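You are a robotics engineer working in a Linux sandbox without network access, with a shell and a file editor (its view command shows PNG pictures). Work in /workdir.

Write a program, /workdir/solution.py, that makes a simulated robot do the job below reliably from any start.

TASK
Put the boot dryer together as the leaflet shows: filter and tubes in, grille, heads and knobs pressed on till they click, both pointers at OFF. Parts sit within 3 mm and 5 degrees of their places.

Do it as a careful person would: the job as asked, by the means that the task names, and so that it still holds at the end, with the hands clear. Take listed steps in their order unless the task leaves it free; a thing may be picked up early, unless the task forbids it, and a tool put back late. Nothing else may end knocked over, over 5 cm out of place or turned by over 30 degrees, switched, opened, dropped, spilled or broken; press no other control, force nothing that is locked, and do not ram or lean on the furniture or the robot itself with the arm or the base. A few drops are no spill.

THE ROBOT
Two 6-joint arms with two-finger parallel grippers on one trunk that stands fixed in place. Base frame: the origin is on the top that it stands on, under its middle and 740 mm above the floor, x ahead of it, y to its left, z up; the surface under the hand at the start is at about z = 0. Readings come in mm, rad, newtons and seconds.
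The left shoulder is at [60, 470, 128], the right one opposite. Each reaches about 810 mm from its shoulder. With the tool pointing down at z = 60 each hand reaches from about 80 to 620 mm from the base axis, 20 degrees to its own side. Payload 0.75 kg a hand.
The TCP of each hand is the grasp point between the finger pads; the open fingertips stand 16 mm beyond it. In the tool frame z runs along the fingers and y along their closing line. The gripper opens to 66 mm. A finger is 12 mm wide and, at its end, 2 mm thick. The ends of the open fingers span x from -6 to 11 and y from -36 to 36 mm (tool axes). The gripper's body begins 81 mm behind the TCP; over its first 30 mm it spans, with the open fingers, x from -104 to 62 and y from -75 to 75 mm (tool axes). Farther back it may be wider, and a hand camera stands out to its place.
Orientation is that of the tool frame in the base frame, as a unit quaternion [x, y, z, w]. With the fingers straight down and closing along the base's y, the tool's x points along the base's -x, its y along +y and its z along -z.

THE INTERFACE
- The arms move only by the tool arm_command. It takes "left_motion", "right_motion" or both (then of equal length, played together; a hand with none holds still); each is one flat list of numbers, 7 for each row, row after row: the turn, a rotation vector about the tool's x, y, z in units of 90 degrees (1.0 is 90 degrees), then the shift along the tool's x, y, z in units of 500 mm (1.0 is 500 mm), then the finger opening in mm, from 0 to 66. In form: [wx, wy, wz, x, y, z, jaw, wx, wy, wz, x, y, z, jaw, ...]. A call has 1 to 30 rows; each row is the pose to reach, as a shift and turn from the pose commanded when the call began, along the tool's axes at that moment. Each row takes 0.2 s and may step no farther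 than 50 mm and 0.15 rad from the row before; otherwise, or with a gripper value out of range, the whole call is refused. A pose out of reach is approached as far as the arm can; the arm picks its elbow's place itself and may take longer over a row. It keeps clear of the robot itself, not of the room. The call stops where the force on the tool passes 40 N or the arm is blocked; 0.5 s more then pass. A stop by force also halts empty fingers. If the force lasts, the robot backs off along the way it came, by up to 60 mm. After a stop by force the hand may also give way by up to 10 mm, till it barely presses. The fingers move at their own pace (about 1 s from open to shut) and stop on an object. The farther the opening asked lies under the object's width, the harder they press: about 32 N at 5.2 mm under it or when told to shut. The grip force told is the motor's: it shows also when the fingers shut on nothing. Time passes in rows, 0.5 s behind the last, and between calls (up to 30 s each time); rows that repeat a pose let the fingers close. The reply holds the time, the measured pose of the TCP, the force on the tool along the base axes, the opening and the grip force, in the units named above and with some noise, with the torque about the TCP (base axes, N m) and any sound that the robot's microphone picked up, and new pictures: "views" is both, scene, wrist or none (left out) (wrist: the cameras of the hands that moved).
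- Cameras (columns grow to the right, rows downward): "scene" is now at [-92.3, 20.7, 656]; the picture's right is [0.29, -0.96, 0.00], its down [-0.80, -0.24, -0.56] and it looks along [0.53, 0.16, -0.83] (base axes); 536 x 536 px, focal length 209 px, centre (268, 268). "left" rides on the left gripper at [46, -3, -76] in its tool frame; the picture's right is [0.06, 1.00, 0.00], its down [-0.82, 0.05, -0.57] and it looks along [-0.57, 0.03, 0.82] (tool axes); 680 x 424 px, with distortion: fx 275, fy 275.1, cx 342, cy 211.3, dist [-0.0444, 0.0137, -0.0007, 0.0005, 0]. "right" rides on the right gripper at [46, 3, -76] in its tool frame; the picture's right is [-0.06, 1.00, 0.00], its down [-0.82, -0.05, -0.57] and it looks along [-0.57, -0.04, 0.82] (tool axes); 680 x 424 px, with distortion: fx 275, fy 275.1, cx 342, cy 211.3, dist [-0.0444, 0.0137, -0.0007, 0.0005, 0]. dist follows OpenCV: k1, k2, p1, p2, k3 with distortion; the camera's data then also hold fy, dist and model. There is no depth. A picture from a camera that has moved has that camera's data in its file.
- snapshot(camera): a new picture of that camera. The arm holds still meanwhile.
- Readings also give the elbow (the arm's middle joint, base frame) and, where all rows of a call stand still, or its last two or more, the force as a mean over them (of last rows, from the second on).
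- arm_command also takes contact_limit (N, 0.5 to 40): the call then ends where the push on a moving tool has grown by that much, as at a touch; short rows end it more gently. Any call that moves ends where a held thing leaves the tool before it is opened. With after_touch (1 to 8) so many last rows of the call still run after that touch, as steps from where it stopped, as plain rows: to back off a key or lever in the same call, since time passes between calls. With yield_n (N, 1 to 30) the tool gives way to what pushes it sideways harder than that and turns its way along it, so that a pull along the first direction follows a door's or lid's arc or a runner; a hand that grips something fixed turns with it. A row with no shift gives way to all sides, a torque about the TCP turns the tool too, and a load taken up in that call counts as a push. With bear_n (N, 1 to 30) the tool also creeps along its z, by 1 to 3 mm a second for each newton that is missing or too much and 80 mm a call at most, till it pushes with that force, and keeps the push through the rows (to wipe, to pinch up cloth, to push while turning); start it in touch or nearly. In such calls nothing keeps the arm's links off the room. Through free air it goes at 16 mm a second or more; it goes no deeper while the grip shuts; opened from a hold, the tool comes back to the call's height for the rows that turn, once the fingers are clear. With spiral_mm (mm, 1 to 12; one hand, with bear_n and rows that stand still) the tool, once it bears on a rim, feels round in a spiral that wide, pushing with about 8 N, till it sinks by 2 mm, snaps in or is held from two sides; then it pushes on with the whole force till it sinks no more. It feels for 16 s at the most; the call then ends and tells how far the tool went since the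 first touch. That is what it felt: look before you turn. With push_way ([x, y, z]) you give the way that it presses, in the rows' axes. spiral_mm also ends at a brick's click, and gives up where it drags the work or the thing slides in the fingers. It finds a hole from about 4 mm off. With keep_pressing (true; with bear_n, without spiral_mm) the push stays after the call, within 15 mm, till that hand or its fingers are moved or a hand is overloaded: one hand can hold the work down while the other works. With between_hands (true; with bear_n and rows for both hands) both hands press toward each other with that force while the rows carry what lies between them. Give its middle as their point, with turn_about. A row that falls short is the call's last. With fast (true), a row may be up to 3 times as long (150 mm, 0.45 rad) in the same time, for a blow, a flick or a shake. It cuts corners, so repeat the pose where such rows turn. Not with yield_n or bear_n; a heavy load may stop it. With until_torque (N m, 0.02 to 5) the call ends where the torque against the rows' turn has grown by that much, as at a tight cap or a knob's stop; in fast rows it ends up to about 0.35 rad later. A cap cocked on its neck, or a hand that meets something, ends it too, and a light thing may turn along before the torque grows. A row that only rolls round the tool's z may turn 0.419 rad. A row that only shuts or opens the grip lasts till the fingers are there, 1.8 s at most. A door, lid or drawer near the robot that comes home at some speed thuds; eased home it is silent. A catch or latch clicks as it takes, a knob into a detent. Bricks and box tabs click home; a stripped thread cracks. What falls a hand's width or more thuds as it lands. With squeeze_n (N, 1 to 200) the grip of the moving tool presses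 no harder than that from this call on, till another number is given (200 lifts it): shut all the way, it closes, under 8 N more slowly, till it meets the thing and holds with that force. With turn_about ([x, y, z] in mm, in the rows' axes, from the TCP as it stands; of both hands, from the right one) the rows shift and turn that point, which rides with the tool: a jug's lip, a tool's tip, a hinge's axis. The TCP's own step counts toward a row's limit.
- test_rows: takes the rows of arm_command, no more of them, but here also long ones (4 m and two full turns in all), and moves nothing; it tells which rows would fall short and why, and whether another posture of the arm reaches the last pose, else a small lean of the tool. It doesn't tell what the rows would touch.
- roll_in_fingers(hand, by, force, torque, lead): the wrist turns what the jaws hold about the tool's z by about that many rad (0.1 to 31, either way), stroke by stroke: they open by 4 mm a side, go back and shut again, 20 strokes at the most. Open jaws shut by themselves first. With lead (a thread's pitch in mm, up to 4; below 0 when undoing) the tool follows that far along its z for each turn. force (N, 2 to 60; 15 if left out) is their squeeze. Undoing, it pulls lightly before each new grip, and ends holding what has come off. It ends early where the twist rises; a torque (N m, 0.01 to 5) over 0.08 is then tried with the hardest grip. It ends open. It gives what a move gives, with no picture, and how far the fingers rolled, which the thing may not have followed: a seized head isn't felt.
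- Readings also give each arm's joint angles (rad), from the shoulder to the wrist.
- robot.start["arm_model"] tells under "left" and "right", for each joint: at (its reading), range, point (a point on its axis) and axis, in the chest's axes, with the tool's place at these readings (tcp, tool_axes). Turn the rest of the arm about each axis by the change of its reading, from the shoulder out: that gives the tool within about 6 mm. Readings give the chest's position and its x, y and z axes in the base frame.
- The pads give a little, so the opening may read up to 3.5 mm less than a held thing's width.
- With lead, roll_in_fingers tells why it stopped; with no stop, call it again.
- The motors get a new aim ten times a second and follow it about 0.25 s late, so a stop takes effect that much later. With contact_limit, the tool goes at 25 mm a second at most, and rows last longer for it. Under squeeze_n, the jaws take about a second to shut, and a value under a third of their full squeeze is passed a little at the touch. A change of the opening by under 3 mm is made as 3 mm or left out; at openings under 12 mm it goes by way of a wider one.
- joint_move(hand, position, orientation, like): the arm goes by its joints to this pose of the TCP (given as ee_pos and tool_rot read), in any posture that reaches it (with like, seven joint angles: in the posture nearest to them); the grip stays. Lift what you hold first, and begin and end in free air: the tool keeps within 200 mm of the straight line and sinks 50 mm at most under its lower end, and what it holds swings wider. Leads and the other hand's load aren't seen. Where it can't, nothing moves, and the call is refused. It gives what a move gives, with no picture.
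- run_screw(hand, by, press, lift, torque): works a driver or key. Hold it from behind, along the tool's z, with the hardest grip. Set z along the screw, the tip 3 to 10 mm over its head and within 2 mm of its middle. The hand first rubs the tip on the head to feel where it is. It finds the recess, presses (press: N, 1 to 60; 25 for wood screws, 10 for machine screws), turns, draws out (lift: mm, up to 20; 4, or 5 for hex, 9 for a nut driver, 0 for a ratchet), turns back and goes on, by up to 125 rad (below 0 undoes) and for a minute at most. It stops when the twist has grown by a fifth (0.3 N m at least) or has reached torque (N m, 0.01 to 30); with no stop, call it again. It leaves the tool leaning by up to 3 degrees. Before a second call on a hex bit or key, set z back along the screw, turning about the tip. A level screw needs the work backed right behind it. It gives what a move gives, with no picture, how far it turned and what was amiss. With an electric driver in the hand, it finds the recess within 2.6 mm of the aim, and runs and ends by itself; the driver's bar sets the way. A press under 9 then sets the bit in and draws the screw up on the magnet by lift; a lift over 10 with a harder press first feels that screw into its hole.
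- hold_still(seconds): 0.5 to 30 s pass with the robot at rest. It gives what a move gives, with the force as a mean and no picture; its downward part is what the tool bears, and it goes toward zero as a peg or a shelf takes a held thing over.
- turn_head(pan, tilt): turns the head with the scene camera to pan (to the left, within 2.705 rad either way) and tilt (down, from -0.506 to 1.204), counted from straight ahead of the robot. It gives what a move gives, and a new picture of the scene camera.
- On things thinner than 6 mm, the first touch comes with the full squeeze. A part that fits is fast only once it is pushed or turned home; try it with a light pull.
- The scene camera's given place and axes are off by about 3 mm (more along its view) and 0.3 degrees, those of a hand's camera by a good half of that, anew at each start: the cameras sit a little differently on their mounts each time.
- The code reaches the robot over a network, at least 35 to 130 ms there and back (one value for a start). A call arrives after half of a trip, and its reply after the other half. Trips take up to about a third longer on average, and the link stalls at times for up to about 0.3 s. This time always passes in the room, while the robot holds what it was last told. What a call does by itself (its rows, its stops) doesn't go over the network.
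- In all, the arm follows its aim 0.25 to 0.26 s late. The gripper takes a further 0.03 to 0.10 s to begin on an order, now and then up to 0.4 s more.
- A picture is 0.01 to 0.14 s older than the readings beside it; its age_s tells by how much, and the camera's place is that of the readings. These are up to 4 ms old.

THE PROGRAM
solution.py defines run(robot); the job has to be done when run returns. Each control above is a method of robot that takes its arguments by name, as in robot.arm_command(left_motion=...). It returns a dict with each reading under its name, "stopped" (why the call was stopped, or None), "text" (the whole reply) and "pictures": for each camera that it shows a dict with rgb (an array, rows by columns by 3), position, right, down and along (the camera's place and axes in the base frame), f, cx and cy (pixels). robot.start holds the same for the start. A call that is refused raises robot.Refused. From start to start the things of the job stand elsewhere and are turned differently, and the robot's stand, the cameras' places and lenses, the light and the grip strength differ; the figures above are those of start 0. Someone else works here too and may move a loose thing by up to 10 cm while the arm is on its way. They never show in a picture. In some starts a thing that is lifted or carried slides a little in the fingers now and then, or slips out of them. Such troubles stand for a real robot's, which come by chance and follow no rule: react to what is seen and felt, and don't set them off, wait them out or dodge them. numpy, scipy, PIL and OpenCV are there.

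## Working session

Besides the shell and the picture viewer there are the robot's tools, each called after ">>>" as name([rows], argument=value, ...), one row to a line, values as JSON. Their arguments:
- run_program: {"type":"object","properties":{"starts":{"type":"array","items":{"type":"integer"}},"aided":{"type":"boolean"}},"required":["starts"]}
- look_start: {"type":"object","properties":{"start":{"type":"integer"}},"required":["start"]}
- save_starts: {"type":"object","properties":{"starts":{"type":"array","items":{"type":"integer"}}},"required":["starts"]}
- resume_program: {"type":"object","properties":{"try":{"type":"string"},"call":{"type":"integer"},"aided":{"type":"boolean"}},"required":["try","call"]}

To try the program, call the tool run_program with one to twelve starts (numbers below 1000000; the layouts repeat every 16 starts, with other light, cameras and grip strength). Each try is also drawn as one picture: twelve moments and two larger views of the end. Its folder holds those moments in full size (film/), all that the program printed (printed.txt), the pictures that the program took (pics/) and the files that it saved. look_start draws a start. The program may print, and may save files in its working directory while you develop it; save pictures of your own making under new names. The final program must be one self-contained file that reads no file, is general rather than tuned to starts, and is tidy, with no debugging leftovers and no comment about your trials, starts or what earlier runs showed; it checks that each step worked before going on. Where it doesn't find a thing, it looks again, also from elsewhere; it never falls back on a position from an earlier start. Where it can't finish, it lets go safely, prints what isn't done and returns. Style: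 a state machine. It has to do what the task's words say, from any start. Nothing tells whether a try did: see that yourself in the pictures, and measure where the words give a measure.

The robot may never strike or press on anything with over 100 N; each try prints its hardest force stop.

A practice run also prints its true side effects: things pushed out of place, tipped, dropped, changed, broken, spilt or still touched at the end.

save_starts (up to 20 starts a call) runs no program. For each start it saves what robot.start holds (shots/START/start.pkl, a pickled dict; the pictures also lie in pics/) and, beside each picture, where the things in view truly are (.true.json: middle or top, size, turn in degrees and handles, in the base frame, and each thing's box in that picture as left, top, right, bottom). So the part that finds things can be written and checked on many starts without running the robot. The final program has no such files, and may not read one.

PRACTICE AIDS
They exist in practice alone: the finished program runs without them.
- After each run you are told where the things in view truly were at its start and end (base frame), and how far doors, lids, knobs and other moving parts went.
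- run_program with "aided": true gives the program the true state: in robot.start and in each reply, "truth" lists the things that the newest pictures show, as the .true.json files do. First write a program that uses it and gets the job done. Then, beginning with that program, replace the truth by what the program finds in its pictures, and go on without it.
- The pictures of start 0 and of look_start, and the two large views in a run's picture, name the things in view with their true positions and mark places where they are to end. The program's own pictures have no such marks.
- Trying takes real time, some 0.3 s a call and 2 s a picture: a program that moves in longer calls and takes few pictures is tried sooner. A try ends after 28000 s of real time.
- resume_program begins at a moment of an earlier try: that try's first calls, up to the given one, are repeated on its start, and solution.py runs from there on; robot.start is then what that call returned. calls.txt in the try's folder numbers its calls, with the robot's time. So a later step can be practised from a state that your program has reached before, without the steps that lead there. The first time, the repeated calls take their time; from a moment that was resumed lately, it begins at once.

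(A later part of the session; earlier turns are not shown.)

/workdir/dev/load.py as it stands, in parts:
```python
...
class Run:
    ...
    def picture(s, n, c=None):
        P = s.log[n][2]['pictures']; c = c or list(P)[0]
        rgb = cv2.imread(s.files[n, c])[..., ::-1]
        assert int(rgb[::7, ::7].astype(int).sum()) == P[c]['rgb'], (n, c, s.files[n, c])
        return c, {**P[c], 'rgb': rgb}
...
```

>>> run_program(starts=[451,452,453,454,455,456,457,458,459,460,461,462])

```text
start 451: the program ran to its end; ended at 833 s after 603 calls; force stops 0; side effects: none; picture: runs/047_start451/film.png
truly, at the start (base frame, mm): dryer base middle [409.0, 42.0, 44.0], turned -90.0 degrees; air filter middle [273.0, 184.0, 11.0], turned 108.0 degrees; boot tube middle [197.0, 471.0, 83.0], turned -168.0 degrees; boot tube middle [403.0, 245.0, 83.0], turned -102.0 degrees; glove tube middle [293.0, 434.0, 55.0], turned 82.0 degrees; glove tube middle [366.0, 322.0, 55.0], turned -41.0 degrees; filter grille middle [257.0, 58.0, 14.0], turned 30.0 degrees; heat knob middle [254.0, -43.0, 11.0], turned -75.0 degrees; timer knob middle [202.0, -159.0, 11.0], turned -122.0 degrees; boot head middle [155.0, 211.0, 25.0], turned -72.0 degrees; boot head middle [254.0, 303.0, 25.0], turned -47.0 degrees; glove head middle [172.0, -240.0, 23.0], turned -52.0 degrees; glove head middle [160.0, 13.0, 23.0], turned -77.0 degrees
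truly, at the end (base frame, mm): dryer base middle [409.0, 42.0, 44.0], turned -90.0 degrees; boot tube middle [453.0, 103.0, 149.0], turned -90.0 degrees; boot tube middle [454.0, -18.0, 149.0], turned -70.0 degrees; glove tube middle [413.0, 167.0, 121.0], turned 48.0 degrees; glove tube middle [415.0, -82.0, 121.0], turned 37.0 degrees; filter grille middle [373.0, 42.0, 80.0], turned 0.0 degrees; heat knob middle [362.0, 110.0, 77.0], turned -89.0 degrees; timer knob middle [363.0, -26.0, 77.0], turned -89.0 degrees; boot head middle [454.0, -18.0, 240.0], turned -102.0 degrees; boot head middle [453.0, 103.0, 240.0], turned -160.0 degrees; glove head middle [415.0, -82.0, 183.0], turned -69.0 degrees; glove head middle [413.0, 167.0, 183.0], turned -33.0 degrees
#603 The boot dryer is put together.
calls 603 cpu 75

start 452: the program ran to its end; ended at 922 s after 653 calls; force stops 0; side effects: none; picture: runs/047_start452/film.png
truly, at the start (base frame, mm): dryer base middle [432.0, 11.0, 44.0], turned -84.0 degrees; air filter middle [133.0, 246.0, 11.0], turned 25.0 degrees; boot tube middle [294.0, 461.0, 83.0], turned 109.0 degrees; boot tube middle [522.0, 313.0, 83.0], turned 80.0 degrees; glove tube middle [364.0, 336.0, 55.0], turned 16.0 degrees; glove tube middle [287.0, 258.0, 55.0], turned -5.0 degrees; filter grille middle [180.0, 57.0, 14.0], turned -147.0 degrees; heat knob middle [230.0, -156.0, 11.0], turned -29.0 degrees; timer knob middle [230.0, -260.0, 11.0], turned 176.0 degrees; boot head middle [279.0, 168.0, 25.0], turned -91.0 degrees; boot head middle [217.0, 318.0, 25.0], turned 156.0 degrees; glove head middle [49.0, -157.0, 23.0], turned -119.0 degrees; glove head middle [227.0, -31.0, 23.0], turned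 169.0 degrees; leaflet middle [658.0, -47.0, 133.0], turned -89.0 degrees
truly, at the end (base frame, mm): dryer base middle [432.0, 11.0, 44.0], turned -84.0 degrees; boot tube middle [482.0, -44.0, 149.0], turned 13.0 degrees; boot tube middle [471.0, 75.0, 149.0], turned 45.0 degrees; glove tube middle [449.0, -112.0, 121.0], turned 74.0 degrees; glove tube middle [425.0, 135.0, 121.0], turned -2.0 degrees; filter grille middle [396.0, 7.0, 80.0], turned -159.0 degrees; heat knob middle [379.0, 74.0, 77.0], turned -85.0 degrees; timer knob middle [393.0, -62.0, 77.0], turned -85.0 degrees; boot head middle [482.0, -44.0, 240.0], turned -93.0 degrees; boot head middle [471.0, 75.0, 240.0], turned 49.0 degrees; glove head middle [449.0, -112.0, 183.0], turned 72.0 degrees; glove head middle [425.0, 135.0, 183.0], turned -155.0 degrees
#653 The boot dryer is put together.
calls 653 cpu 84

start 453: the program ran to its end; ended at 905 s after 629 calls; force stops 0; side effects: none; picture: runs/047_start453/film.png
truly, at the start (base frame, mm): dryer base middle [407.0, 2.0, 44.0], turned 92.0 degrees; air filter middle [194.0, 235.0, 11.0], turned -54.0 degrees; boot tube middle [217.0, 364.0, 83.0], turned 97.0 degrees; boot tube middle [406.0, 273.0, 83.0], turned 121.0 degrees; glove tube middle [259.0, 282.0, 55.0], turned 87.0 degrees; glove tube middle [223.0, 150.0, 55.0], turned 145.0 degrees; filter grille middle [241.0, 43.0, 14.0], turned 14.0 degrees; heat knob middle [167.0, -105.0, 11.0], turned -76.0 degrees; timer knob middle [234.0, -127.0, 11.0], turned -162.0 degrees; boot head middle [144.0, -26.0, 25.0], turned -56.0 degrees; boot head middle [101.0, 256.0, 25.0], turned -42.0 degrees; glove head middle [116.0, -216.0, 23.0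], turned 177.0 degrees; glove head middle [235.0, -66.0, 23.0], turned 10.0 degrees; leaflet middle [622.0, -57.0, 133.0], turned -88.0 degrees
truly, at the end (base frame, mm): dryer base middle [407.0, 2.0, 44.0], turned 92.0 degrees; boot tube middle [365.0, -59.0, 149.0], turned -142.0 degrees; boot tube middle [361.0, 60.0, 149.0], turned 93.0 degrees; glove tube middle [398.0, 126.0, 121.0], turned -44.0 degrees; glove tube middle [407.0, -123.0, 121.0], turned 123.0 degrees; filter grille middle [443.0, 3.0, 80.0], turned 10.0 degrees; heat knob middle [456.0, -64.0, 77.0], turned 93.0 degrees; timer knob middle [451.0, 72.0, 77.0], turned 93.0 degrees; boot head middle [365.0, -59.0, 240.0], turned -60.0 degrees; boot head middle [361.0, 60.0, 240.0], turned 110.0 degrees; glove head middle [407.0, -123.0, 183.0], turned -176.0 degrees; glove head middle [398.0, 126.0, 183.0], turned 17.0 degrees
#629 The boot dryer is put together.
calls 629 cpu 73

start 454: the program ran to its end; ended at 895 s after 604 calls; force stops 0; side effects: none; picture: runs/047_start454/film.png
truly, at the start (base frame, mm): dryer base middle [431.0, 46.0, 44.0], turned -90.0 degrees; air filter middle [236.0, 188.0, 11.0], turned -54.0 degrees; boot tube middle [315.0, 479.0, 83.0], turned -80.0 degrees; boot tube middle [380.0, 303.0, 83.0], turned -79.0 degrees; glove tube middle [268.0, 329.0, 55.0], turned 137.0 degrees; glove tube middle [166.0, 188.0, 55.0], turned 46.0 degrees; filter grille middle [254.0, 37.0, 14.0], turned -111.0 degrees; heat knob middle [121.0, 26.0, 11.0], turned 163.0 degrees; timer knob middle [163.0, -108.0, 11.0], turned 40.0 degrees; boot head middle [129.0, 108.0, 25.0], turned -120.0 degrees; boot head middle [157.0, 315.0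, 25.0], turned -49.0 degrees; glove head middle [262.0, -178.0, 23.0], turned -118.0 degrees; glove head middle [276.0, -93.0, 23.0], turned -62.0 degrees; leaflet middle [641.0, 70.0, 133.0], turned -89.0 degrees
truly, at the end (base frame, mm): dryer base middle [431.0, 46.0, 44.0], turned -90.0 degrees; boot tube middle [476.0, -15.0, 149.0], turned -6.0 degrees; boot tube middle [476.0, 106.0, 149.0], turned -98.0 degrees; glove tube middle [436.0, 170.0, 121.0], turned 127.0 degrees; glove tube middle [435.0, -78.0, 121.0], turned 8.0 degrees; filter grille middle [395.0, 46.0, 80.0], turned -106.0 degrees; heat knob middle [385.0, 114.0, 77.0], turned -91.0 degrees; timer knob middle [384.0, -22.0, 77.0], turned -92.0 degrees; boot head middle [476.0, -15.0, 240.0], turned 139.0 degrees; boot head middle [476.0, 106.0, 240.0], turned 77.0 degrees; glove head middle [435.0, -78.0, 183.0], turned -173.0 degrees; glove head middle [436.0, 170.0, 183.0], turned -55.0 degrees
#604 The boot dryer is put together.
calls 604 cpu 74

start 455: the program ran to its end; ended at 786 s after 561 calls; force stops 0; side effects: none; picture: runs/047_start455/film.png
truly, at the start (base frame, mm): dryer base middle [253.0, 66.0, 44.0], turned -128.0 degrees; air filter middle [294.0, 334.0, 11.0], turned 39.0 degrees; boot tube middle [543.0, 462.0, 83.0], turned 177.0 degrees; boot tube middle [422.0, 223.0, 83.0], turned -154.0 degrees; glove tube middle [357.0, 264.0, 55.0], turned 74.0 degrees; glove tube middle [363.0, 371.0, 55.0], turned 85.0 degrees; filter grille middle [130.0, 242.0, 14.0], turned -138.0 degrees; heat knob middle [32.0, 93.0, 11.0], turned -176.0 degrees; timer knob middle [-25.0, 202.0, 11.0], turned 143.0 degrees; boot head middle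 [189.0, 297.0, 25.0], turned -124.0 degrees; boot head middle [350.0, 492.0, 25.0], turned -144.0 degrees; glove head middle [-95.0, 146.0, 23.0], turned -128.0 degrees; glove head middle [52.0, 182.0, 23.0], turned -133.0 degrees; leaflet middle [531.0, -461.0, 133.0], turned 45.0 degrees
truly, at the end (base frame, mm): dryer base middle [252.0, 66.0, 44.0], turned -128.0 degrees; air filter middle [224.0, 88.0, 77.0], turned -29.0 degrees; boot tube middle [251.0, -9.0, 149.0], turned 108.0 degrees; boot tube middle [325.0, 86.0, 149.0], turned -179.0 degrees; glove tube middle [181.0, -35.0, 121.0], turned 28.0 degrees; glove tube middle [332.0, 161.0, 121.0], turned 58.0 degrees; filter grille middle [224.0, 88.0, 80.0], turned -49.0 degrees; heat knob middle [257.0, 148.0, 77.0], turned -126.0 degrees; timer knob middle [175.0, 41.0, 77.0], turned -128.0 degrees; boot head middle [251.0, -9.0, 240.0], turned -12.0 degrees; boot head middle [325.0, 86.0, 241.0], turned 162.0 degrees; glove head middle [181.0, -35.0, 183.0], turned -76.0 degrees; glove head middle [332.0, 161.0, 184.0], turned -93.0 degrees; leaflet middle [531.0, -461.0, 133.0], turned 45.0 degrees
#465 stroke: the part slipped out of the fingers
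#561 The boot dryer is put together.
calls 561 cpu 71

start 456: the program ran to its end; ended at 807 s after 555 calls; force stops 0; side effects: none; picture: runs/047_start456/film.png
truly, at the start (base frame, mm): dryer base middle [372.0, 100.0, 44.0], turned -82.0 degrees; air filter middle [63.0, 226.0, 11.0], turned -128.0 degrees; boot tube middle [258.0, 341.0, 20.0], turned -145.0 degrees; boot tube middle [433.0, 339.0, 83.0], turned 18.0 degrees; glove tube middle [324.0, 438.0, 16.0], turned -67.0 degrees; glove tube middle [364.0, 355.0, 55.0], turned -80.0 degrees; filter grille middle [81.0, 70.0, 14.0], turned -91.0 degrees; heat knob middle [121.0, -49.0, 11.0], turned -71.0 degrees; timer knob middle [215.0, -61.0, 11.0], turned 21.0 degrees; boot head middle [212.0, 236.0, 25.0], turned -80.0 degrees; boot head middle [215.0, 316.0, 25.0], turned -2.0 degrees; glove head middle [215.0, -221.0, 23.0], turned -143.0 degrees; glove head middle [201.0, 136.0, 23.0], turned 172.0 degrees
truly, at the end (base frame, mm): dryer base middle [372.0, 100.0, 44.0], turned -82.0 degrees; boot tube middle [425.0, 47.0, 149.0], turned -107.0 degrees; boot tube middle [409.0, 166.0, 149.0], turned -1.0 degrees; glove tube middle [394.0, -23.0, 121.0], turned -25.0 degrees; glove tube middle [361.0, 224.0, 121.0], turned -90.0 degrees; filter grille middle [337.0, 95.0, 80.0], turned -65.0 degrees; heat knob middle [318.0, 161.0, 77.0], turned -82.0 degrees; timer knob middle [336.0, 26.0, 77.0], turned -84.0 degrees; boot head middle [425.0, 47.0, 240.0], turned -174.0 degrees; boot head middle [410.0, 165.0, 241.0], turned 94.0 degrees; glove head middle [394.0, -23.0, 183.0], turned -106.0 degrees; glove head middle [361.0, 223.0, 184.0], turned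 -163.0 degrees
#555 The boot dryer is put together.
calls 555 cpu 79

start 457: the program ran to its end; ended at 808 s after 559 calls; force stops 0; side effects: none; picture: runs/047_start457/film.png
truly, at the start (base frame, mm): dryer base middle [427.0, 27.0, 44.0], turned -98.0 degrees; air filter middle [194.0, 76.0, 11.0], turned 176.0 degrees; boot tube middle [364.0, 387.0, 83.0], turned -152.0 degrees; boot tube middle [416.0, 240.0, 83.0], turned -72.0 degrees; glove tube middle [253.0, 294.0, 55.0], turned -70.0 degrees; glove tube middle [348.0, 282.0, 55.0], turned -71.0 degrees; filter grille middle [155.0, -18.0, 14.0], turned -79.0 degrees; heat knob middle [265.0, -21.0, 11.0], turned 128.0 degrees; timer knob middle [205.0, -139.0, 11.0], turned 139.0 degrees; boot head middle [142.0, 148.0, 25.0], turned -170.0 degrees; boot head middle [168.0, 289.0, 25.0], turned 115.0 degrees; glove head middle [70.0, -222.0, 23.0], turned -59.0 degrees; glove head middle [273.0, 70.0, 23.0], turned -12.0 degrees; leaflet middle [662.0, 65.0, 133.0], turned -92.0 degrees
truly, at the end (base frame, mm): dryer base middle [427.0, 27.0, 44.0], turned -98.0 degrees; boot tube middle [463.0, -38.0, 149.0], turned -72.0 degrees; boot tube middle [480.0, 80.0, 149.0], turned -72.0 degrees; glove tube middle [413.0, -96.0, 121.0], turned 152.0 degrees; glove tube middle [450.0, 149.0, 121.0], turned -113.0 degrees; filter grille middle [391.0, 32.0, 80.0], turned -45.0 degrees; heat knob middle [391.0, 101.0, 77.0], turned -100.0 degrees; timer knob middle [371.0, -33.0, 77.0], turned -99.0 degrees; boot head middle [463.0, -38.0, 240.0], turned 125.0 degrees; boot head middle [480.0, 80.0, 240.0], turned 28.0 degrees; glove head middle [414.0, -96.0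, 184.0], turned -97.0 degrees; glove head middle [450.0, 148.0, 184.0], turned 9.0 degrees
#559 The boot dryer is put together.
calls 559 cpu 67

start 458: the program ran to its end; ended at 995 s after 647 calls; force stops 0; side effects: none; picture: runs/047_start458/film.png
truly, at the start (base frame, mm): dryer base middle [361.0, 88.0, 44.0], turned -91.0 degrees; air filter middle [44.0, 193.0, 11.0], turned 8.0 degrees; boot tube middle [287.0, 490.0, 83.0], turned 126.0 degrees; boot tube middle [431.0, 310.0, 83.0], turned 124.0 degrees; glove tube middle [333.0, 415.0, 55.0], turned -91.0 degrees; glove tube middle [206.0, 264.0, 55.0], turned -89.0 degrees; filter grille middle [195.0, 85.0, 14.0], turned -93.0 degrees; heat knob middle [185.0, -43.0, 11.0], turned -52.0 degrees; timer knob middle [277.0, -158.0, 11.0], turned -28.0 degrees; boot head middle [107.0, 108.0, 25.0], turned -142.0 degrees; boot head middle [214.0, 357.0, 25.0], turned 176.0 degrees; glove head middle [245.0, -269.0, 23.0], turned -48.0 degrees; glove head middle [117.0, -21.0, 23.0], turned -156.0 degrees; leaflet middle [587.0, 140.0, 133.0], turned -92.0 degrees
truly, at the end (base frame, mm): dryer base middle [361.0, 88.0, 44.0], turned -91.0 degrees; air filter middle [326.0, 89.0, 78.0], turned 49.0 degrees; boot tube middle [408.0, 147.0, 149.0], turned 80.0 degrees; boot tube middle [405.0, 27.0, 149.0], turned 115.0 degrees; glove tube middle [363.0, -36.0, 121.0], turned 135.0 degrees; glove tube middle [370.0, 212.0, 121.0], turned -68.0 degrees; filter grille middle [325.0, 89.0, 80.0], turned -88.0 degrees; heat knob middle [317.0, 157.0, 77.0], turned -90.0 degrees; timer knob middle [314.0, 21.0, 77.0], turned -92.0 degrees; boot head middle [408.0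, 147.0, 240.0], turned -101.0 degrees; boot head middle [405.0, 27.0, 240.0], turned 47.0 degrees; glove head middle [363.0, -36.0, 183.0], turned 5.0 degrees; glove head middle [369.0, 212.0, 184.0], turned -116.0 degrees
#150 take: the heat knob isn't where it was
#647 The boot dryer is put together.
calls 647 cpu 96

start 459: the program ran to its end; ended at 851 s after 561 calls; force stops 0; side effects: none; picture: runs/047_start459/film.png
truly, at the start (base frame, mm): dryer base middle [435.0, 41.0, 44.0], turned -100.0 degrees; air filter middle [257.0, 196.0, 11.0], turned -16.0 degrees; boot tube middle [486.0, 402.0, 83.0], turned -114.0 degrees; boot tube middle [397.0, 272.0, 83.0], turned -14.0 degrees; glove tube middle [332.0, 343.0, 55.0], turned -9.0 degrees; glove tube middle [268.0, 310.0, 55.0], turned -44.0 degrees; filter grille middle [264.0, 108.0, 14.0], turned -76.0 degrees; heat knob middle [272.0, -133.0, 11.0], turned -27.0 degrees; timer knob middle [171.0, -140.0, 11.0], turned 95.0 degrees; boot head middle [164.0, 160.0, 25.0], turned -172.0 degrees; boot head middle [88.0, 272.0, 25.0], turned -77.0 degrees; glove head middle [127.0, -63.0, 23.0], turned -115.0 degrees; glove head middle [197.0, -31.0, 23.0], turned -84.0 degrees; leaflet middle [669.0, 61.0, 133.0], turned -89.0 degrees
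truly, at the end (base frame, mm): dryer base middle [435.0, 41.0, 44.0], turned -100.0 degrees; boot tube middle [489.0, 92.0, 149.0], turned -141.0 degrees; boot tube middle [469.0, -25.0, 149.0], turned 74.0 degrees; glove tube middle [419.0, -82.0, 121.0], turned 47.0 degrees; glove tube middle [453.0, 159.0, 132.0], turned -159.0 degrees; filter grille middle [399.0, 47.0, 80.0], turned -66.0 degrees; heat knob middle [401.0, 116.0, 77.0], turned -100.0 degrees; timer knob middle [378.0, -18.0, 77.0], turned -99.0 degrees; boot head middle [469.0, -25.0, 240.0], turned 112.0 degrees; boot head middle [489.0, 92.0, 240.0], turned 63.0 degrees; glove head middle [419.0, -82.0, 183.0], turned -121.0 degrees; glove head middle [443.0, 155.0, 194.0], turned -146.0 degrees
#561 The boot dryer is put together.
calls 561 cpu 72

start 460: the program ran to its end; ended at 858 s after 577 calls; force stops 0; side effects: none; picture: runs/047_start460/film.png
truly, at the start (base frame, mm): dryer base middle [403.0, 96.0, 44.0], turned -95.0 degrees; air filter middle [240.0, 314.0, 11.0], turned -125.0 degrees; boot tube middle [353.0, 488.0, 83.0], turned 89.0 degrees; boot tube middle [363.0, 372.0, 83.0], turned 179.0 degrees; glove tube middle [249.0, 434.0, 55.0], turned 59.0 degrees; glove tube middle [395.0, 303.0, 55.0], turned -60.0 degrees; filter grille middle [221.0, 23.0, 14.0], turned -174.0 degrees; heat knob middle [254.0, -57.0, 11.0], turned -79.0 degrees; timer knob middle [201.0, -166.0, 11.0], turned -8.0 degrees; boot head middle [159.0, 192.0, 25.0], turned -106.0 degrees; boot head middle [165.0, 367.0, 25.0], turned 157.0 degrees; glove head middle [291.0, -165.0, 23.0], turned -143.0 degrees; glove head middle [118.0, -1.0, 23.0],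 turned 138.0 degrees
truly, at the end (base frame, mm): dryer base middle [403.0, 96.0, 44.0], turned -95.0 degrees; boot tube middle [453.0, 153.0, 149.0], turned 32.0 degrees; boot tube middle [443.0, 33.0, 149.0], turned 156.0 degrees; glove tube middle [418.0, 220.0, 121.0], turned -46.0 degrees; glove tube middle [398.0, -28.0, 121.0], turned 42.0 degrees; filter grille middle [367.0, 99.0, 80.0], turned -148.0 degrees; heat knob middle [363.0, 168.0, 77.0], turned -93.0 degrees; timer knob middle [352.0, 32.0, 77.0], turned -94.0 degrees; boot head middle [443.0, 33.0, 240.0], turned 28.0 degrees; boot head middle [453.0, 152.0, 240.0], turned -46.0 degrees; glove head middle [398.0, -28.0, 183.0], turned 86.0 degrees; glove head middle [418.0, 220.0, 183.0], turned -173.0 degrees
#439 stroke: the part slipped out of the fingers
#577 The boot dryer is put together.
calls 577 cpu 72

start 461: the program ran to its end; ended at 1116 s after 692 calls; force stops 0; side effects: none; picture: runs/047_start461/film.png
truly, at the start (base frame, mm): dryer base middle [431.0, 14.0, 44.0], turned -89.0 degrees; air filter middle [199.0, 273.0, 11.0], turned -50.0 degrees; boot tube middle [429.0, 462.0, 83.0], turned -173.0 degrees; boot tube middle [422.0, 335.0, 83.0], turned -27.0 degrees; glove tube middle [291.0, 298.0, 55.0], turned -25.0 degrees; glove tube middle [455.0, 231.0, 55.0], turned -130.0 degrees; filter grille middle [181.0, 90.0, 14.0], turned -15.0 degrees; heat knob middle [216.0, -137.0, 11.0], turned 64.0 degrees; timer knob middle [285.0, -102.0, 11.0], turned -114.0 degrees; boot head middle [283.0, 102.0, 25.0], turned 77.0 degrees; boot head middle [221.0, 374.0, 25.0], turned -83.0 degrees; glove head middle [227.0, -246.0, 23.0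], turned -126.0 degrees; glove head middle [285.0, -19.0, 23.0], turned -126.0 degrees; leaflet middle [664.0, -4.0, 133.0], turned -90.0 degrees
truly, at the end (base frame, mm): dryer base middle [431.0, 14.0, 44.0], turned -89.0 degrees; boot tube middle [477.0, -45.0, 149.0], turned 84.0 degrees; boot tube middle [476.0, 75.0, 149.0], turned -52.0 degrees; glove tube middle [439.0, -109.0, 121.0], turned -144.0 degrees; glove tube middle [434.0, 139.0, 121.0], turned 117.0 degrees; filter grille middle [395.0, 14.0, 80.0], turned -32.0 degrees; heat knob middle [384.0, 81.0, 77.0], turned -90.0 degrees; timer knob middle [387.0, -55.0, 77.0], turned -89.0 degrees; boot head middle [477.0, -45.0, 240.0], turned 80.0 degrees; boot head middle [476.0, 75.0, 240.0], turned 165.0 degrees; glove head middle [439.0, -109.0, 183.0], turned -95.0 degrees; glove head middle [434.0, 138.0, 184.0], turned -143.0 degrees
#119 take: the heat knob isn't where it was
#379 carry: the part slipped out of the fingers
#692 The boot dryer is put together.
calls 692 cpu 105

start 462: the program ran to its end; ended at 793 s after 550 calls; force stops 0; side effects: none; picture: runs/047_start462/film.png
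truly, at the start (base frame, mm): dryer base middle [400.0, 113.0, 44.0], turned -91.0 degrees; air filter middle [146.0, 269.0, 11.0], turned -97.0 degrees; boot tube middle [339.0, 413.0, 83.0], turned 56.0 degrees; boot tube middle [449.0, 338.0, 83.0], turned 1.0 degrees; glove tube middle [271.0, 383.0, 55.0], turned 73.0 degrees; glove tube middle [227.0, 198.0, 55.0], turned 58.0 degrees; filter grille middle [256.0, 80.0, 14.0], turned 88.0 degrees; heat knob middle [98.0, -40.0, 11.0], turned 77.0 degrees; timer knob middle [165.0, -117.0, 11.0], turned -167.0 degrees; boot head middle [78.0, 184.0, 25.0], turned -8.0 degrees; boot head middle [35.0, 273.0, 25.0], turned -93.0 degrees; glove head middle [214.0, -53.0, 23.0], turned 14.0 degrees; glove head middle [124.0, 84.0, 23.0], turned -157.0 degrees
truly, at the end (base frame, mm): dryer base middle [400.0, 113.0, 44.0], turned -91.0 degrees; boot tube middle [444.0, 52.0, 149.0], turned 37.0 degrees; boot tube middle [446.0, 172.0, 149.0], turned -32.0 degrees; glove tube middle [408.0, 237.0, 121.0], turned 2.0 degrees; glove tube middle [403.0, -11.0, 121.0], turned 68.0 degrees; filter grille middle [364.0, 114.0, 80.0], turned 57.0 degrees; heat knob middle [355.0, 182.0, 77.0], turned -91.0 degrees; timer knob middle [353.0, 46.0, 77.0], turned -92.0 degrees; boot head middle [444.0, 52.0, 240.0], turned 128.0 degrees; boot head middle [446.0, 172.0, 240.0], turned 79.0 degrees; glove head middle [407.0, 237.0, 183.0], turned 53.0 degrees; glove head middle [403.0, -11.0, 183.0], turned 148.0 degrees
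#550 The boot dryer is put together.
calls 550 cpu 69
```

View /workdir/runs/047_start459/film.png

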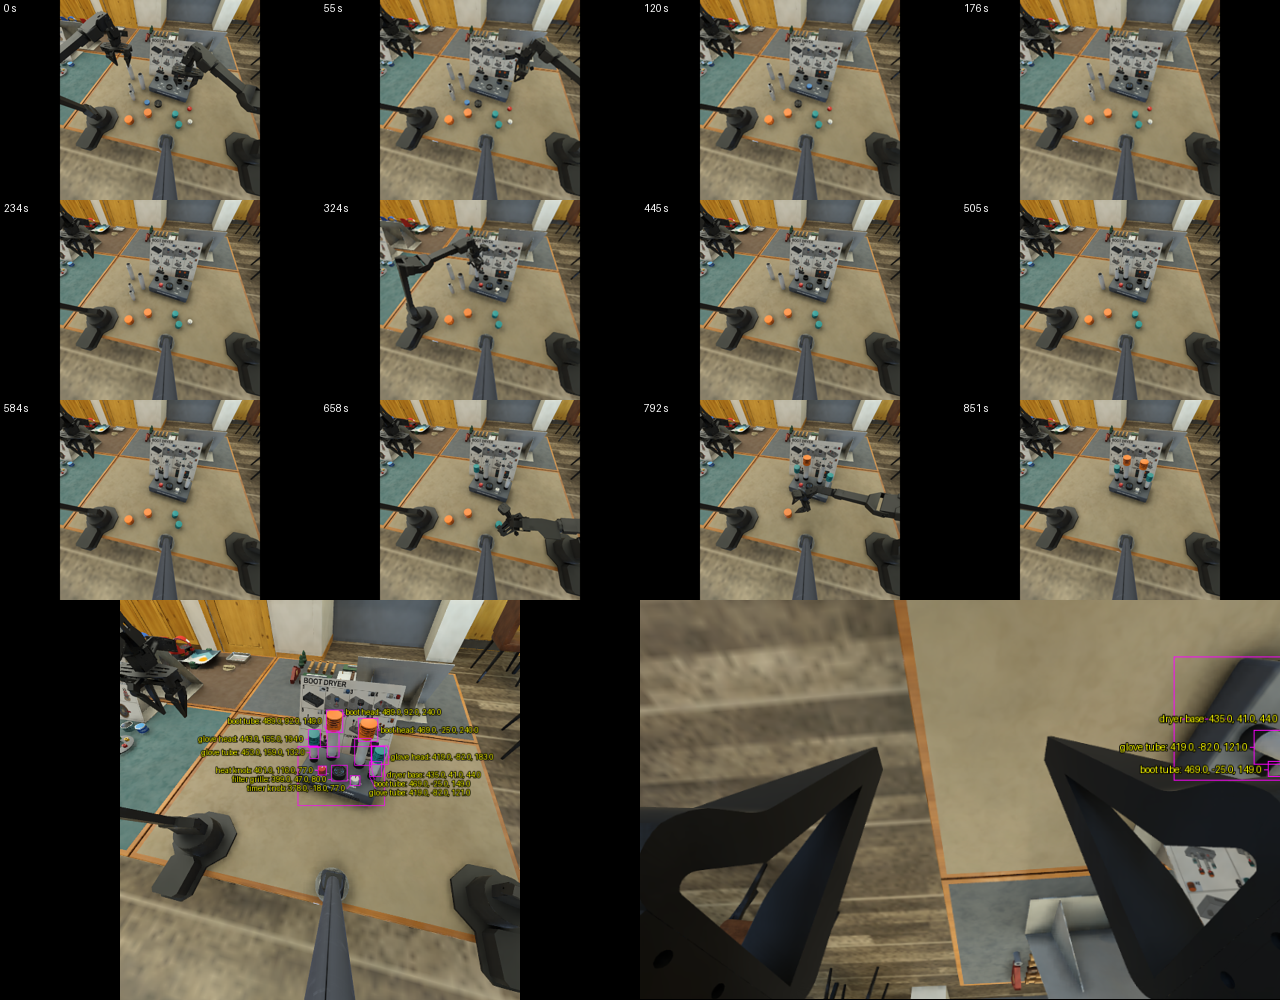

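```bash
cd /workdir && cp /tmp/final_v2.py solution.py; grep -n "APPROACH\|RESULT\|heard" runs/047_start459/trace.txt | cut -c1-170 | tail -32
```

```text
76:   RESULT air filter@[399.4  48.7  76.1] lean 1 yaw 21.2 rel [-0.2  0.2 -0.8] survey turn 120.3 
81:#66 t=121.1 cpu=16 APPROACH left filter grille@[264.2 109.   13.5] lean 0 yaw 0.0 tilt 10 aside=False
114:   #101 t=163.9 arm_command {} | heard: snap
120:   RESULT filter grille@[399.2  48.4  79.4] lean 0 yaw 8.9 rel [ 0.2  0.1 -0.1] survey turn 108.1 
125:#107 t=175.5 cpu=19 APPROACH left heat knob@[ 273.  -134.4   10.2] lean 0 yaw 0.0 tilt 30 aside=False
129:#111 t=186.6 cpu=19 APPROACH left heat knob@[ 273.  -132.3    9.8] lean 0 yaw -25.6 tilt 30 aside=False
160:   #141 t=220.5 arm_command {} | heard: snap
166:   RESULT heat knob@[399.7 117.8  77.9] lean 1 yaw -99.0 rel [-1.1  0.1  1.5] survey turn 0.2 
171:#148 t=233.7 cpu=23 APPROACH right timer knob@[ 168.  -141.2   10.2] lean 0 yaw 0.0 tilt 10 aside=False
175:#151 t=241.4 cpu=23 APPROACH right timer knob@[ 171.8 -139.3   10.3] lean 0 yaw 96.0 tilt 10 aside=False
210:   #180 t=285.1 arm_command {} | heard: snap
216:   RESULT timer knob@[378.2 -17.7  76.8] lean 2 yaw -98.0 rel [-0.2 -0.5  0.6] survey turn 1.2 
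221:#188 t=299.4 cpu=27 APPROACH left glove tube@[266.  313.4  55. ] lean 0 yaw 0.0 tilt 10 aside=False
265:   RESULT glove tube@[460.3 163.5 121.9] lean 0 yaw -15.4 rel [0.1 0.2 0.7] survey turn 84.0 
270:#230 t=359.5 cpu=33 APPROACH left glove tube@[334.4 347.8  55. ] lean 0 yaw 0.0 tilt 37 aside=False
329:   RESULT glove tube@[418.3 -80.8 121.2] lean 1 yaw 56.5 rel [0.4 0.3 0.3] survey turn 156.0 
334:#283 t=444.8 cpu=45 APPROACH left boot tube@[487.7 409.   82.5] lean 0 yaw 0.0 tilt 20 aside=False
371:   RESULT boot tube@[488.8  94.1 148.9] lean 0 yaw -27.5 rel [-0.3 -0.   0.1] survey turn 72.0 
376:#323 t=505.3 cpu=52 APPROACH left boot tube@[398.1 276.   82.5] lean 0 yaw 0.0 tilt 44 aside=False
428:   RESULT boot tube@[468.1 -24.2 149.2] lean 0 yaw 92.5 rel [-0.2 -0.9  0.7] survey turn -168.0 
433:#378 t=583.7 cpu=59 APPROACH left glove head@[197.8 -30.2  23. ] lean 0 yaw 0.0 tilt 20 aside=False
471:   #416 t=633.2 arm_command {} | heard: snap
477:   RESULT glove head@[460.  163.2 182.7] lean 0 yaw 44.5 rel [ 0.2 -0.2 -2.2] survey turn 60.0 
482:#425 t=648.0 cpu=62 APPROACH right glove head@[126.8 -63.6  23. ] lean 0 yaw 0.0 tilt 20 aside=False
517:   #459 t=696.1 arm_command {} | heard: snap
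523:   RESULT glove head@[419.9 -80.5 182.3] lean 1 yaw -3.5 rel [ 1.  -0.  -2.5] survey turn -60.0 
528:#468 t=711.9 cpu=65 APPROACH left boot head@[ 84.9 272.6  25. ] lean 0 yaw 0.0 tilt 37 aside=False
564:   #503 t=764.0 arm_command {} | heard: snap
570:   RESULT boot head@[488.8  92.7 240.8] lean 1 yaw 140.6 rel [ 0.4 -0.6 -0.6] survey turn 168.0 
575:#512 t=779.9 cpu=69 APPROACH right boot head@[161.8 160.1  25. ] lean 0 yaw 0.0 tilt 44 aside=False
615:   #551 t=833.8 arm_command {} | heard: snap
621:   RESULT boot head@[468.9 -23.8 241.1] lean 0 yaw -75.5 rel [ 0.2 -0.5 -0.2] survey turn -168.0 
```

```bash
cd /workdir && sed -n 452,500p runs/047_start459/trace.txt | cut -c1-170; ls runs/047_start459/pics | grep png | tr '\n' ' ' | tail -c 1100; cat dev/over.py; cat dev/load.py
```

```text
   pads in part [ 1.2 -2.1 24.6] gap 41.1 glove head@[460.3 163.4 211.4] lean 1 yaw 44.5 
   #398 fit glove tube: m=0.91 n=100 s=0.52 d=[ 0.3  0.4 -0.2] [-0.  0.  0.]
   settled [ 0.3 -0.4  0.2] [ 0.2 -0.4 -0.1] #400
#400 t=615.9 cpu=61 PRESS
   #401 push 0 h=15.3 off [-1.2 -1.3] F [ 3.  -2.   1.5] gap 41.1
   #402 push 0 h=14.4 off [-0.7 -2.4] F [ 3.6 -2.1  1.6] gap 41.1
   #403 push 0 h=12.6 off [-1.4 -2.7] F [ 2.9 -3.2  1. ] gap 41.1
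   #404 push 0 h=10.0 off [-1.1 -1.9] F [ 5.2 -2.7  1.7] gap 41.1
   #405 push 0 h=9.3 off [-0.4 -2. ] F [ 4.1 -1.8  3. ] gap 41.1
   #406 push 4 h=7.7 off [-2.3 -1.1] F [0.1 0.2 2.6] gap 41.1
   #407 push 2 h=7.8 off [-2.1 -0.5] F [ 3.  -1.6  1.5] gap 41.1
   #408 push 5 h=7.6 off [-1.8 -0.4] F [ 2.9 -1.2  5.1] gap 41.1
   #409 push 9 h=5.5 off [-3.2  0.9] F [-0.2  1.   2.7] gap 41.1
   #410 push 7 h=5.2 off [-4.   1.4] F [-1.4  1.   3.4] gap 41.1
   #411 push 10 h=4.4 off [-3.4  1.2] F [0.4 0.3 7.3] gap 41.1
   #412 push 14 h=3.0 off [-2.9  1.8] F [ 0.5  1.  11.1] gap 41.1
   #413 push 12 h=2.8 off [-2.4  1.9] F [ 0.1  0.7 13.9] gap 41.1
   #414 push 16 h=2.5 off [-2.1  2.4] F [ 0.1  0.2 14.1] gap 41.1
   #415 push 19 h=2.1 off [-2.3  2.7] F [ 0.8  0.5 16.1] gap 41.1
   #416 t=633.2 arm_command {} | heard: snap
   #416 push 23 h=-1.7 off [-2.2  3.4] F [ 2.4 -1.2 20.4] gap 40.8
#416 t=633.2 cpu=61 STROKE
#422 t=642.4 cpu=61 VERIFY
   #423 fit dryer base: m=0.83 n=168 s=0.51 d=[0.2 0.4 0.4] [ 0.  -0.1  0.1]
   #423 fit glove head: m=0.90 n=137 s=0.50 d=[-0.1 -0.3 -2.2] [ 0.6  0.2 -0. ]
   RESULT glove head@[460.  163.2 182.7] lean 0 yaw 44.5 rel [ 0.2 -0.2 -2.2] survey turn 60.0 
#423 t=642.4 cpu=61 SURVEY
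   #425 fit-scene dryer base: m=0.91 n=268 s=0.51 d=[-0.7  1.4  0. ] [-0.   0.   0.1]
#425 t=648.0 cpu=62 CALIBRATE
#425 t=648.0 cpu=62 CHOOSE
#425 t=648.0 cpu=62 APPROACH right glove head@[126.8 -63.6  23. ] lean 0 yaw 0.0 tilt 20 aside=False
   #428 fit glove head: m=0.89 n=137 s=0.42 d=[ 1.6  0.8 -1.8] [-0.6  0.2 -0. ]
   #429 fit-scene dryer base: m=0.91 n=269 s=0.52 d=[-0.7  1.4  0. ] [-0.   0.   0.1]
#429 t=657.1 cpu=62 TAKE
   #431 fit glove head: m=0.88 n=136 s=0.39 d=[-0.  -0.3  0.1] [-0.1  0.2  0. ]
   settled [-0.1  2.2  0.7] [ 0.2  0.3 -0. ] #433
   settled [-0.6 -0.2 -0.3] [-0.1 -0.2  0.1] #435
#436 t=665.6 cpu=62 LIFT
   #438 fit glove head: m=0.99 n=76 s=0.47 d=[0.  0.2 0.3] [-0.   0.3 -0. ]
   #438 fit glove head: m=0.96 n=76 s=0.48 d=[0.  0.2 0.3] [ 0.   0.3 -0. ]
   pads in part [ 1.2  1.2 25.5] gap 40.2 glove head@[126.8 -64.8  65.4] lean 1 yaw -0.1 
#438 t=667.0 cpu=63 CARRY
   #441 fit glove head: m=0.92 n=76 s=0.39 d=[ 0.1 -0.2  0.1] [-0.3 -0.3 -0. ]
   #441 fit glove head: m=0.95 n=76 s=0.39 d=[ 0.1 -0.2  0.1] [-0.4 -0.3 -0. ]
   pads in part [ 1.2  1.3 25.4] gap 40.2 glove head@[ 454.3 -117.7  224.5] lean 0 yaw -3.5 
   #441 fit glove tube: m=0.86 n=317 s=0.48 d=[-0.6 -0.5  2.4] [-0.1  0.2  0. ]
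#441 t=675.9 cpu=63 ALIGN
   #444 fit glove head: m=0.92 n=76 s=0.40 d=[-0.1  0.1 -0. ] [ 0.2  0.1 -0. ]
   #444 fit glove head: m=0.91 n=76 s=0.40 d=[-0.1  0.1  0. ] [ 0.2  0.1 -0. ]
ght.png 177_scene.png 179_right.png 180_scene.png 182_right.png 188_right.png 192_right.png 195_right.png 213_right.png 217_scene.png 219_left.png 220_scene.png 222_left.png 228_left.png 230_left.png 234_left.png 252_left.png 259_left.png 262_scene.png 264_left.png 265_scene.png 267_left.png 273_left.png 277_left.png 280_left.png 302_left.png 307_left.png 315_left.png 318_scene.png 320_left.png 321_scene.png 323_left.png 329_left.png 332_left.png 335_left.png 350_left.png 357_left.png 360_scene.png 362_left.png 363_scene.png 365_left.png 372_left.png 375_left.png 376_scene.png 379_left.png 399_left.png 406_left.png 413_left.png 416_scene.png 419_left.png 420_scene.png 422_left.png 431_left.png 433_left.png 436_left.png 462_left.png 464_scene.png 467_right.png 468_scene.png 470_right.png 477_right.png 480_right.png 483_right.png 506_right.png 508_scene.png 511_left.png 512_scene.png 514_left.png 521_left.png 524_left.png 527_left.png 551_left.png 553_scene.png 556_right.png 557_scene.png 559_right.png 567_right.png 569_right.png 571_right.png 574_right.png 600_right.png 603_scene.png import sys; sys.path.insert(0,'/workdir/dev')
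from showtest import *
# over.py RUN:call [x0,y0,x1,y1] : whole picture with all the fits of that call drawn
name, n = sys.argv[1].split(':'); R = Run(name); n = int(n)
box = [int(v) for v in sys.argv[2].split(',')] if len(sys.argv) > 2 else None
img = np.ascontiguousarray(R.picture(n)[1]['rgb'][..., ::-1]); s = 2 if not box else max(2, int(1100 / (box[2] - box[0])))
img = cv2.resize(img, None, fx=s, fy=s, interpolation=cv2.INTER_CUBIC)
last = {f[1]: f for f in R.fits if f[0] == n}
K = dict(KINDS); K['dryer base'] = m.HOUSING; K['leaflet'] = m.LEAFLET
for f in last.values():
    v = R.view(m, n, f[4]); v.blockers = [m.Thing(K[a], p) for a, p in f[5]]
    P = f[2] @ m.from_twist(f[6]['twist']) if f[6] else f[2]
    for p in m.Outline(v, m.Thing(K[f[1]], P), P).pixels: cv2.circle(img, tuple(((p + .5) * s - .5).round().astype(int)), 1, (0, 255, 0), -1)
    if f[1] == 'dryer base':
        for x, y, r, a, b in m.HOUSING.SHAFTS:
            for z in (a, b):
                for p in v.project(m.apply(P, m.circle(x, y, r, z, 12)[:, :3])): cv2.circle(img, tuple(((p + .5) * s - .5).round().astype(int)), 1, (255, 0, 255), -1)
if box: img = img[box[1] * s:box[3] * s, box[0] * s:box[2] * s]
cv2.imwrite('/tmp/a.png', img)
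import sys, pickle, glob, os, importlib.util, numpy as np, cv2
np.set_printoptions(precision=2, suppress=True, linewidth=200)
def core():
    src = ''.join(open(f).read() for f in sorted(glob.glob('/workdir/src/*.py')))
    open('/tmp/core.py', 'w').write(src)
    spec = importlib.util.spec_from_file_location('core', '/tmp/core.py'); m = importlib.util.module_from_spec(spec); sys.modules['core'] = m; spec.loader.exec_module(m); return m
class Run:
    def __init__(s, name):
        s.dir = glob.glob(f'/workdir/runs/{name}*')[0] if not os.path.isdir(f'/workdir/runs/{name}') else f'/workdir/runs/{name}'
        s.log, s.fits = pickle.load(open(s.dir + '/log.pkl', 'rb')); s.files = {}
        left = {c: sorted(glob.glob(f'{s.dir}/pics/*_{c}.png'), key=lambda f: int(os.path.basename(f).split('_')[0])) for c in ('left', 'right', 'scene')}
        for n, (name, kw, r) in enumerate(s.log):
            for c in r.get('pictures', {}):
                if left[c]: s.files[n, c] = left[c].pop(0)
    def picture(s, n, c=None):
        P = s.log[n][2]['pictures']; c = c or list(P)[0]
        rgb = cv2.imread(s.files[n, c])[..., ::-1]
        assert int(rgb[::7, ::7].astype(int).sum()) == P[c]['rgb'], (n, c, s.files[n, c])
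        return c, {**P[c], 'rgb': rgb}
    def reply(s, n):
        while 'clock' not in s.log[n][2]: n -= 1
        return s.log[n][2]
    def view(s, m, n, pose=None):
        c, p = s.picture(n); v = m.View(p)
        if c != 'scene':
            st = s.log[0][2]; T = m.make_pose(m.Rotation.from_quat(st[c + '_tool_rot']).as_matrix(), st[c + '_ee_pos'])
            v.mount = m.inverse(T) @ m.View(s.picture(0, c)[1]).pose; v.gap = s.reply(n)[c + '_finger_gap']; v.cover_fingers(v.mount, v.gap)
        if pose is not None: v.pose = pose
        return v
import json
def shot(i):
    st = pickle.load(open(f'/workdir/shots/{i}/start.pkl', 'rb')); T = json.load(open(f'/workdir/shots/{i}/pics/000_scene.true.json'))
    return st, (T if isinstance(T, list) else T.get('things', T))
SHOTS = sorted(int(os.path.basename(d)) for d in glob.glob('/workdir/shots/*'))
```

```bash
cd /workdir && cat > /tmp/seq.py <<'E'
import sys; sys.path.insert(0,'/workdir/dev')
from showtest import *
R = Run('047_start459')
out=[]
for n,c in sorted(R.files):
    if c=='scene' and n>370:
        img=np.ascontiguousarray(R.picture(n,c)[1]['rgb'][...,::-1])[140:270,235:325]
        img=cv2.resize(img,None,fx=3,fy=3,interpolation=cv2.INTER_CUBIC); cv2.putText(img,str(n),(5,20),0,0.7,(0,255,255),2); out.append(img)
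while len(out)%5: out.append(out[0]*0)
cv2.imwrite('/tmp/a.png',np.vstack([np.hstack(out[i:i+5]) for i in range(0,len(out),5)]))
E
python3 /tmp/seq.py
```

```text
(no output)
```

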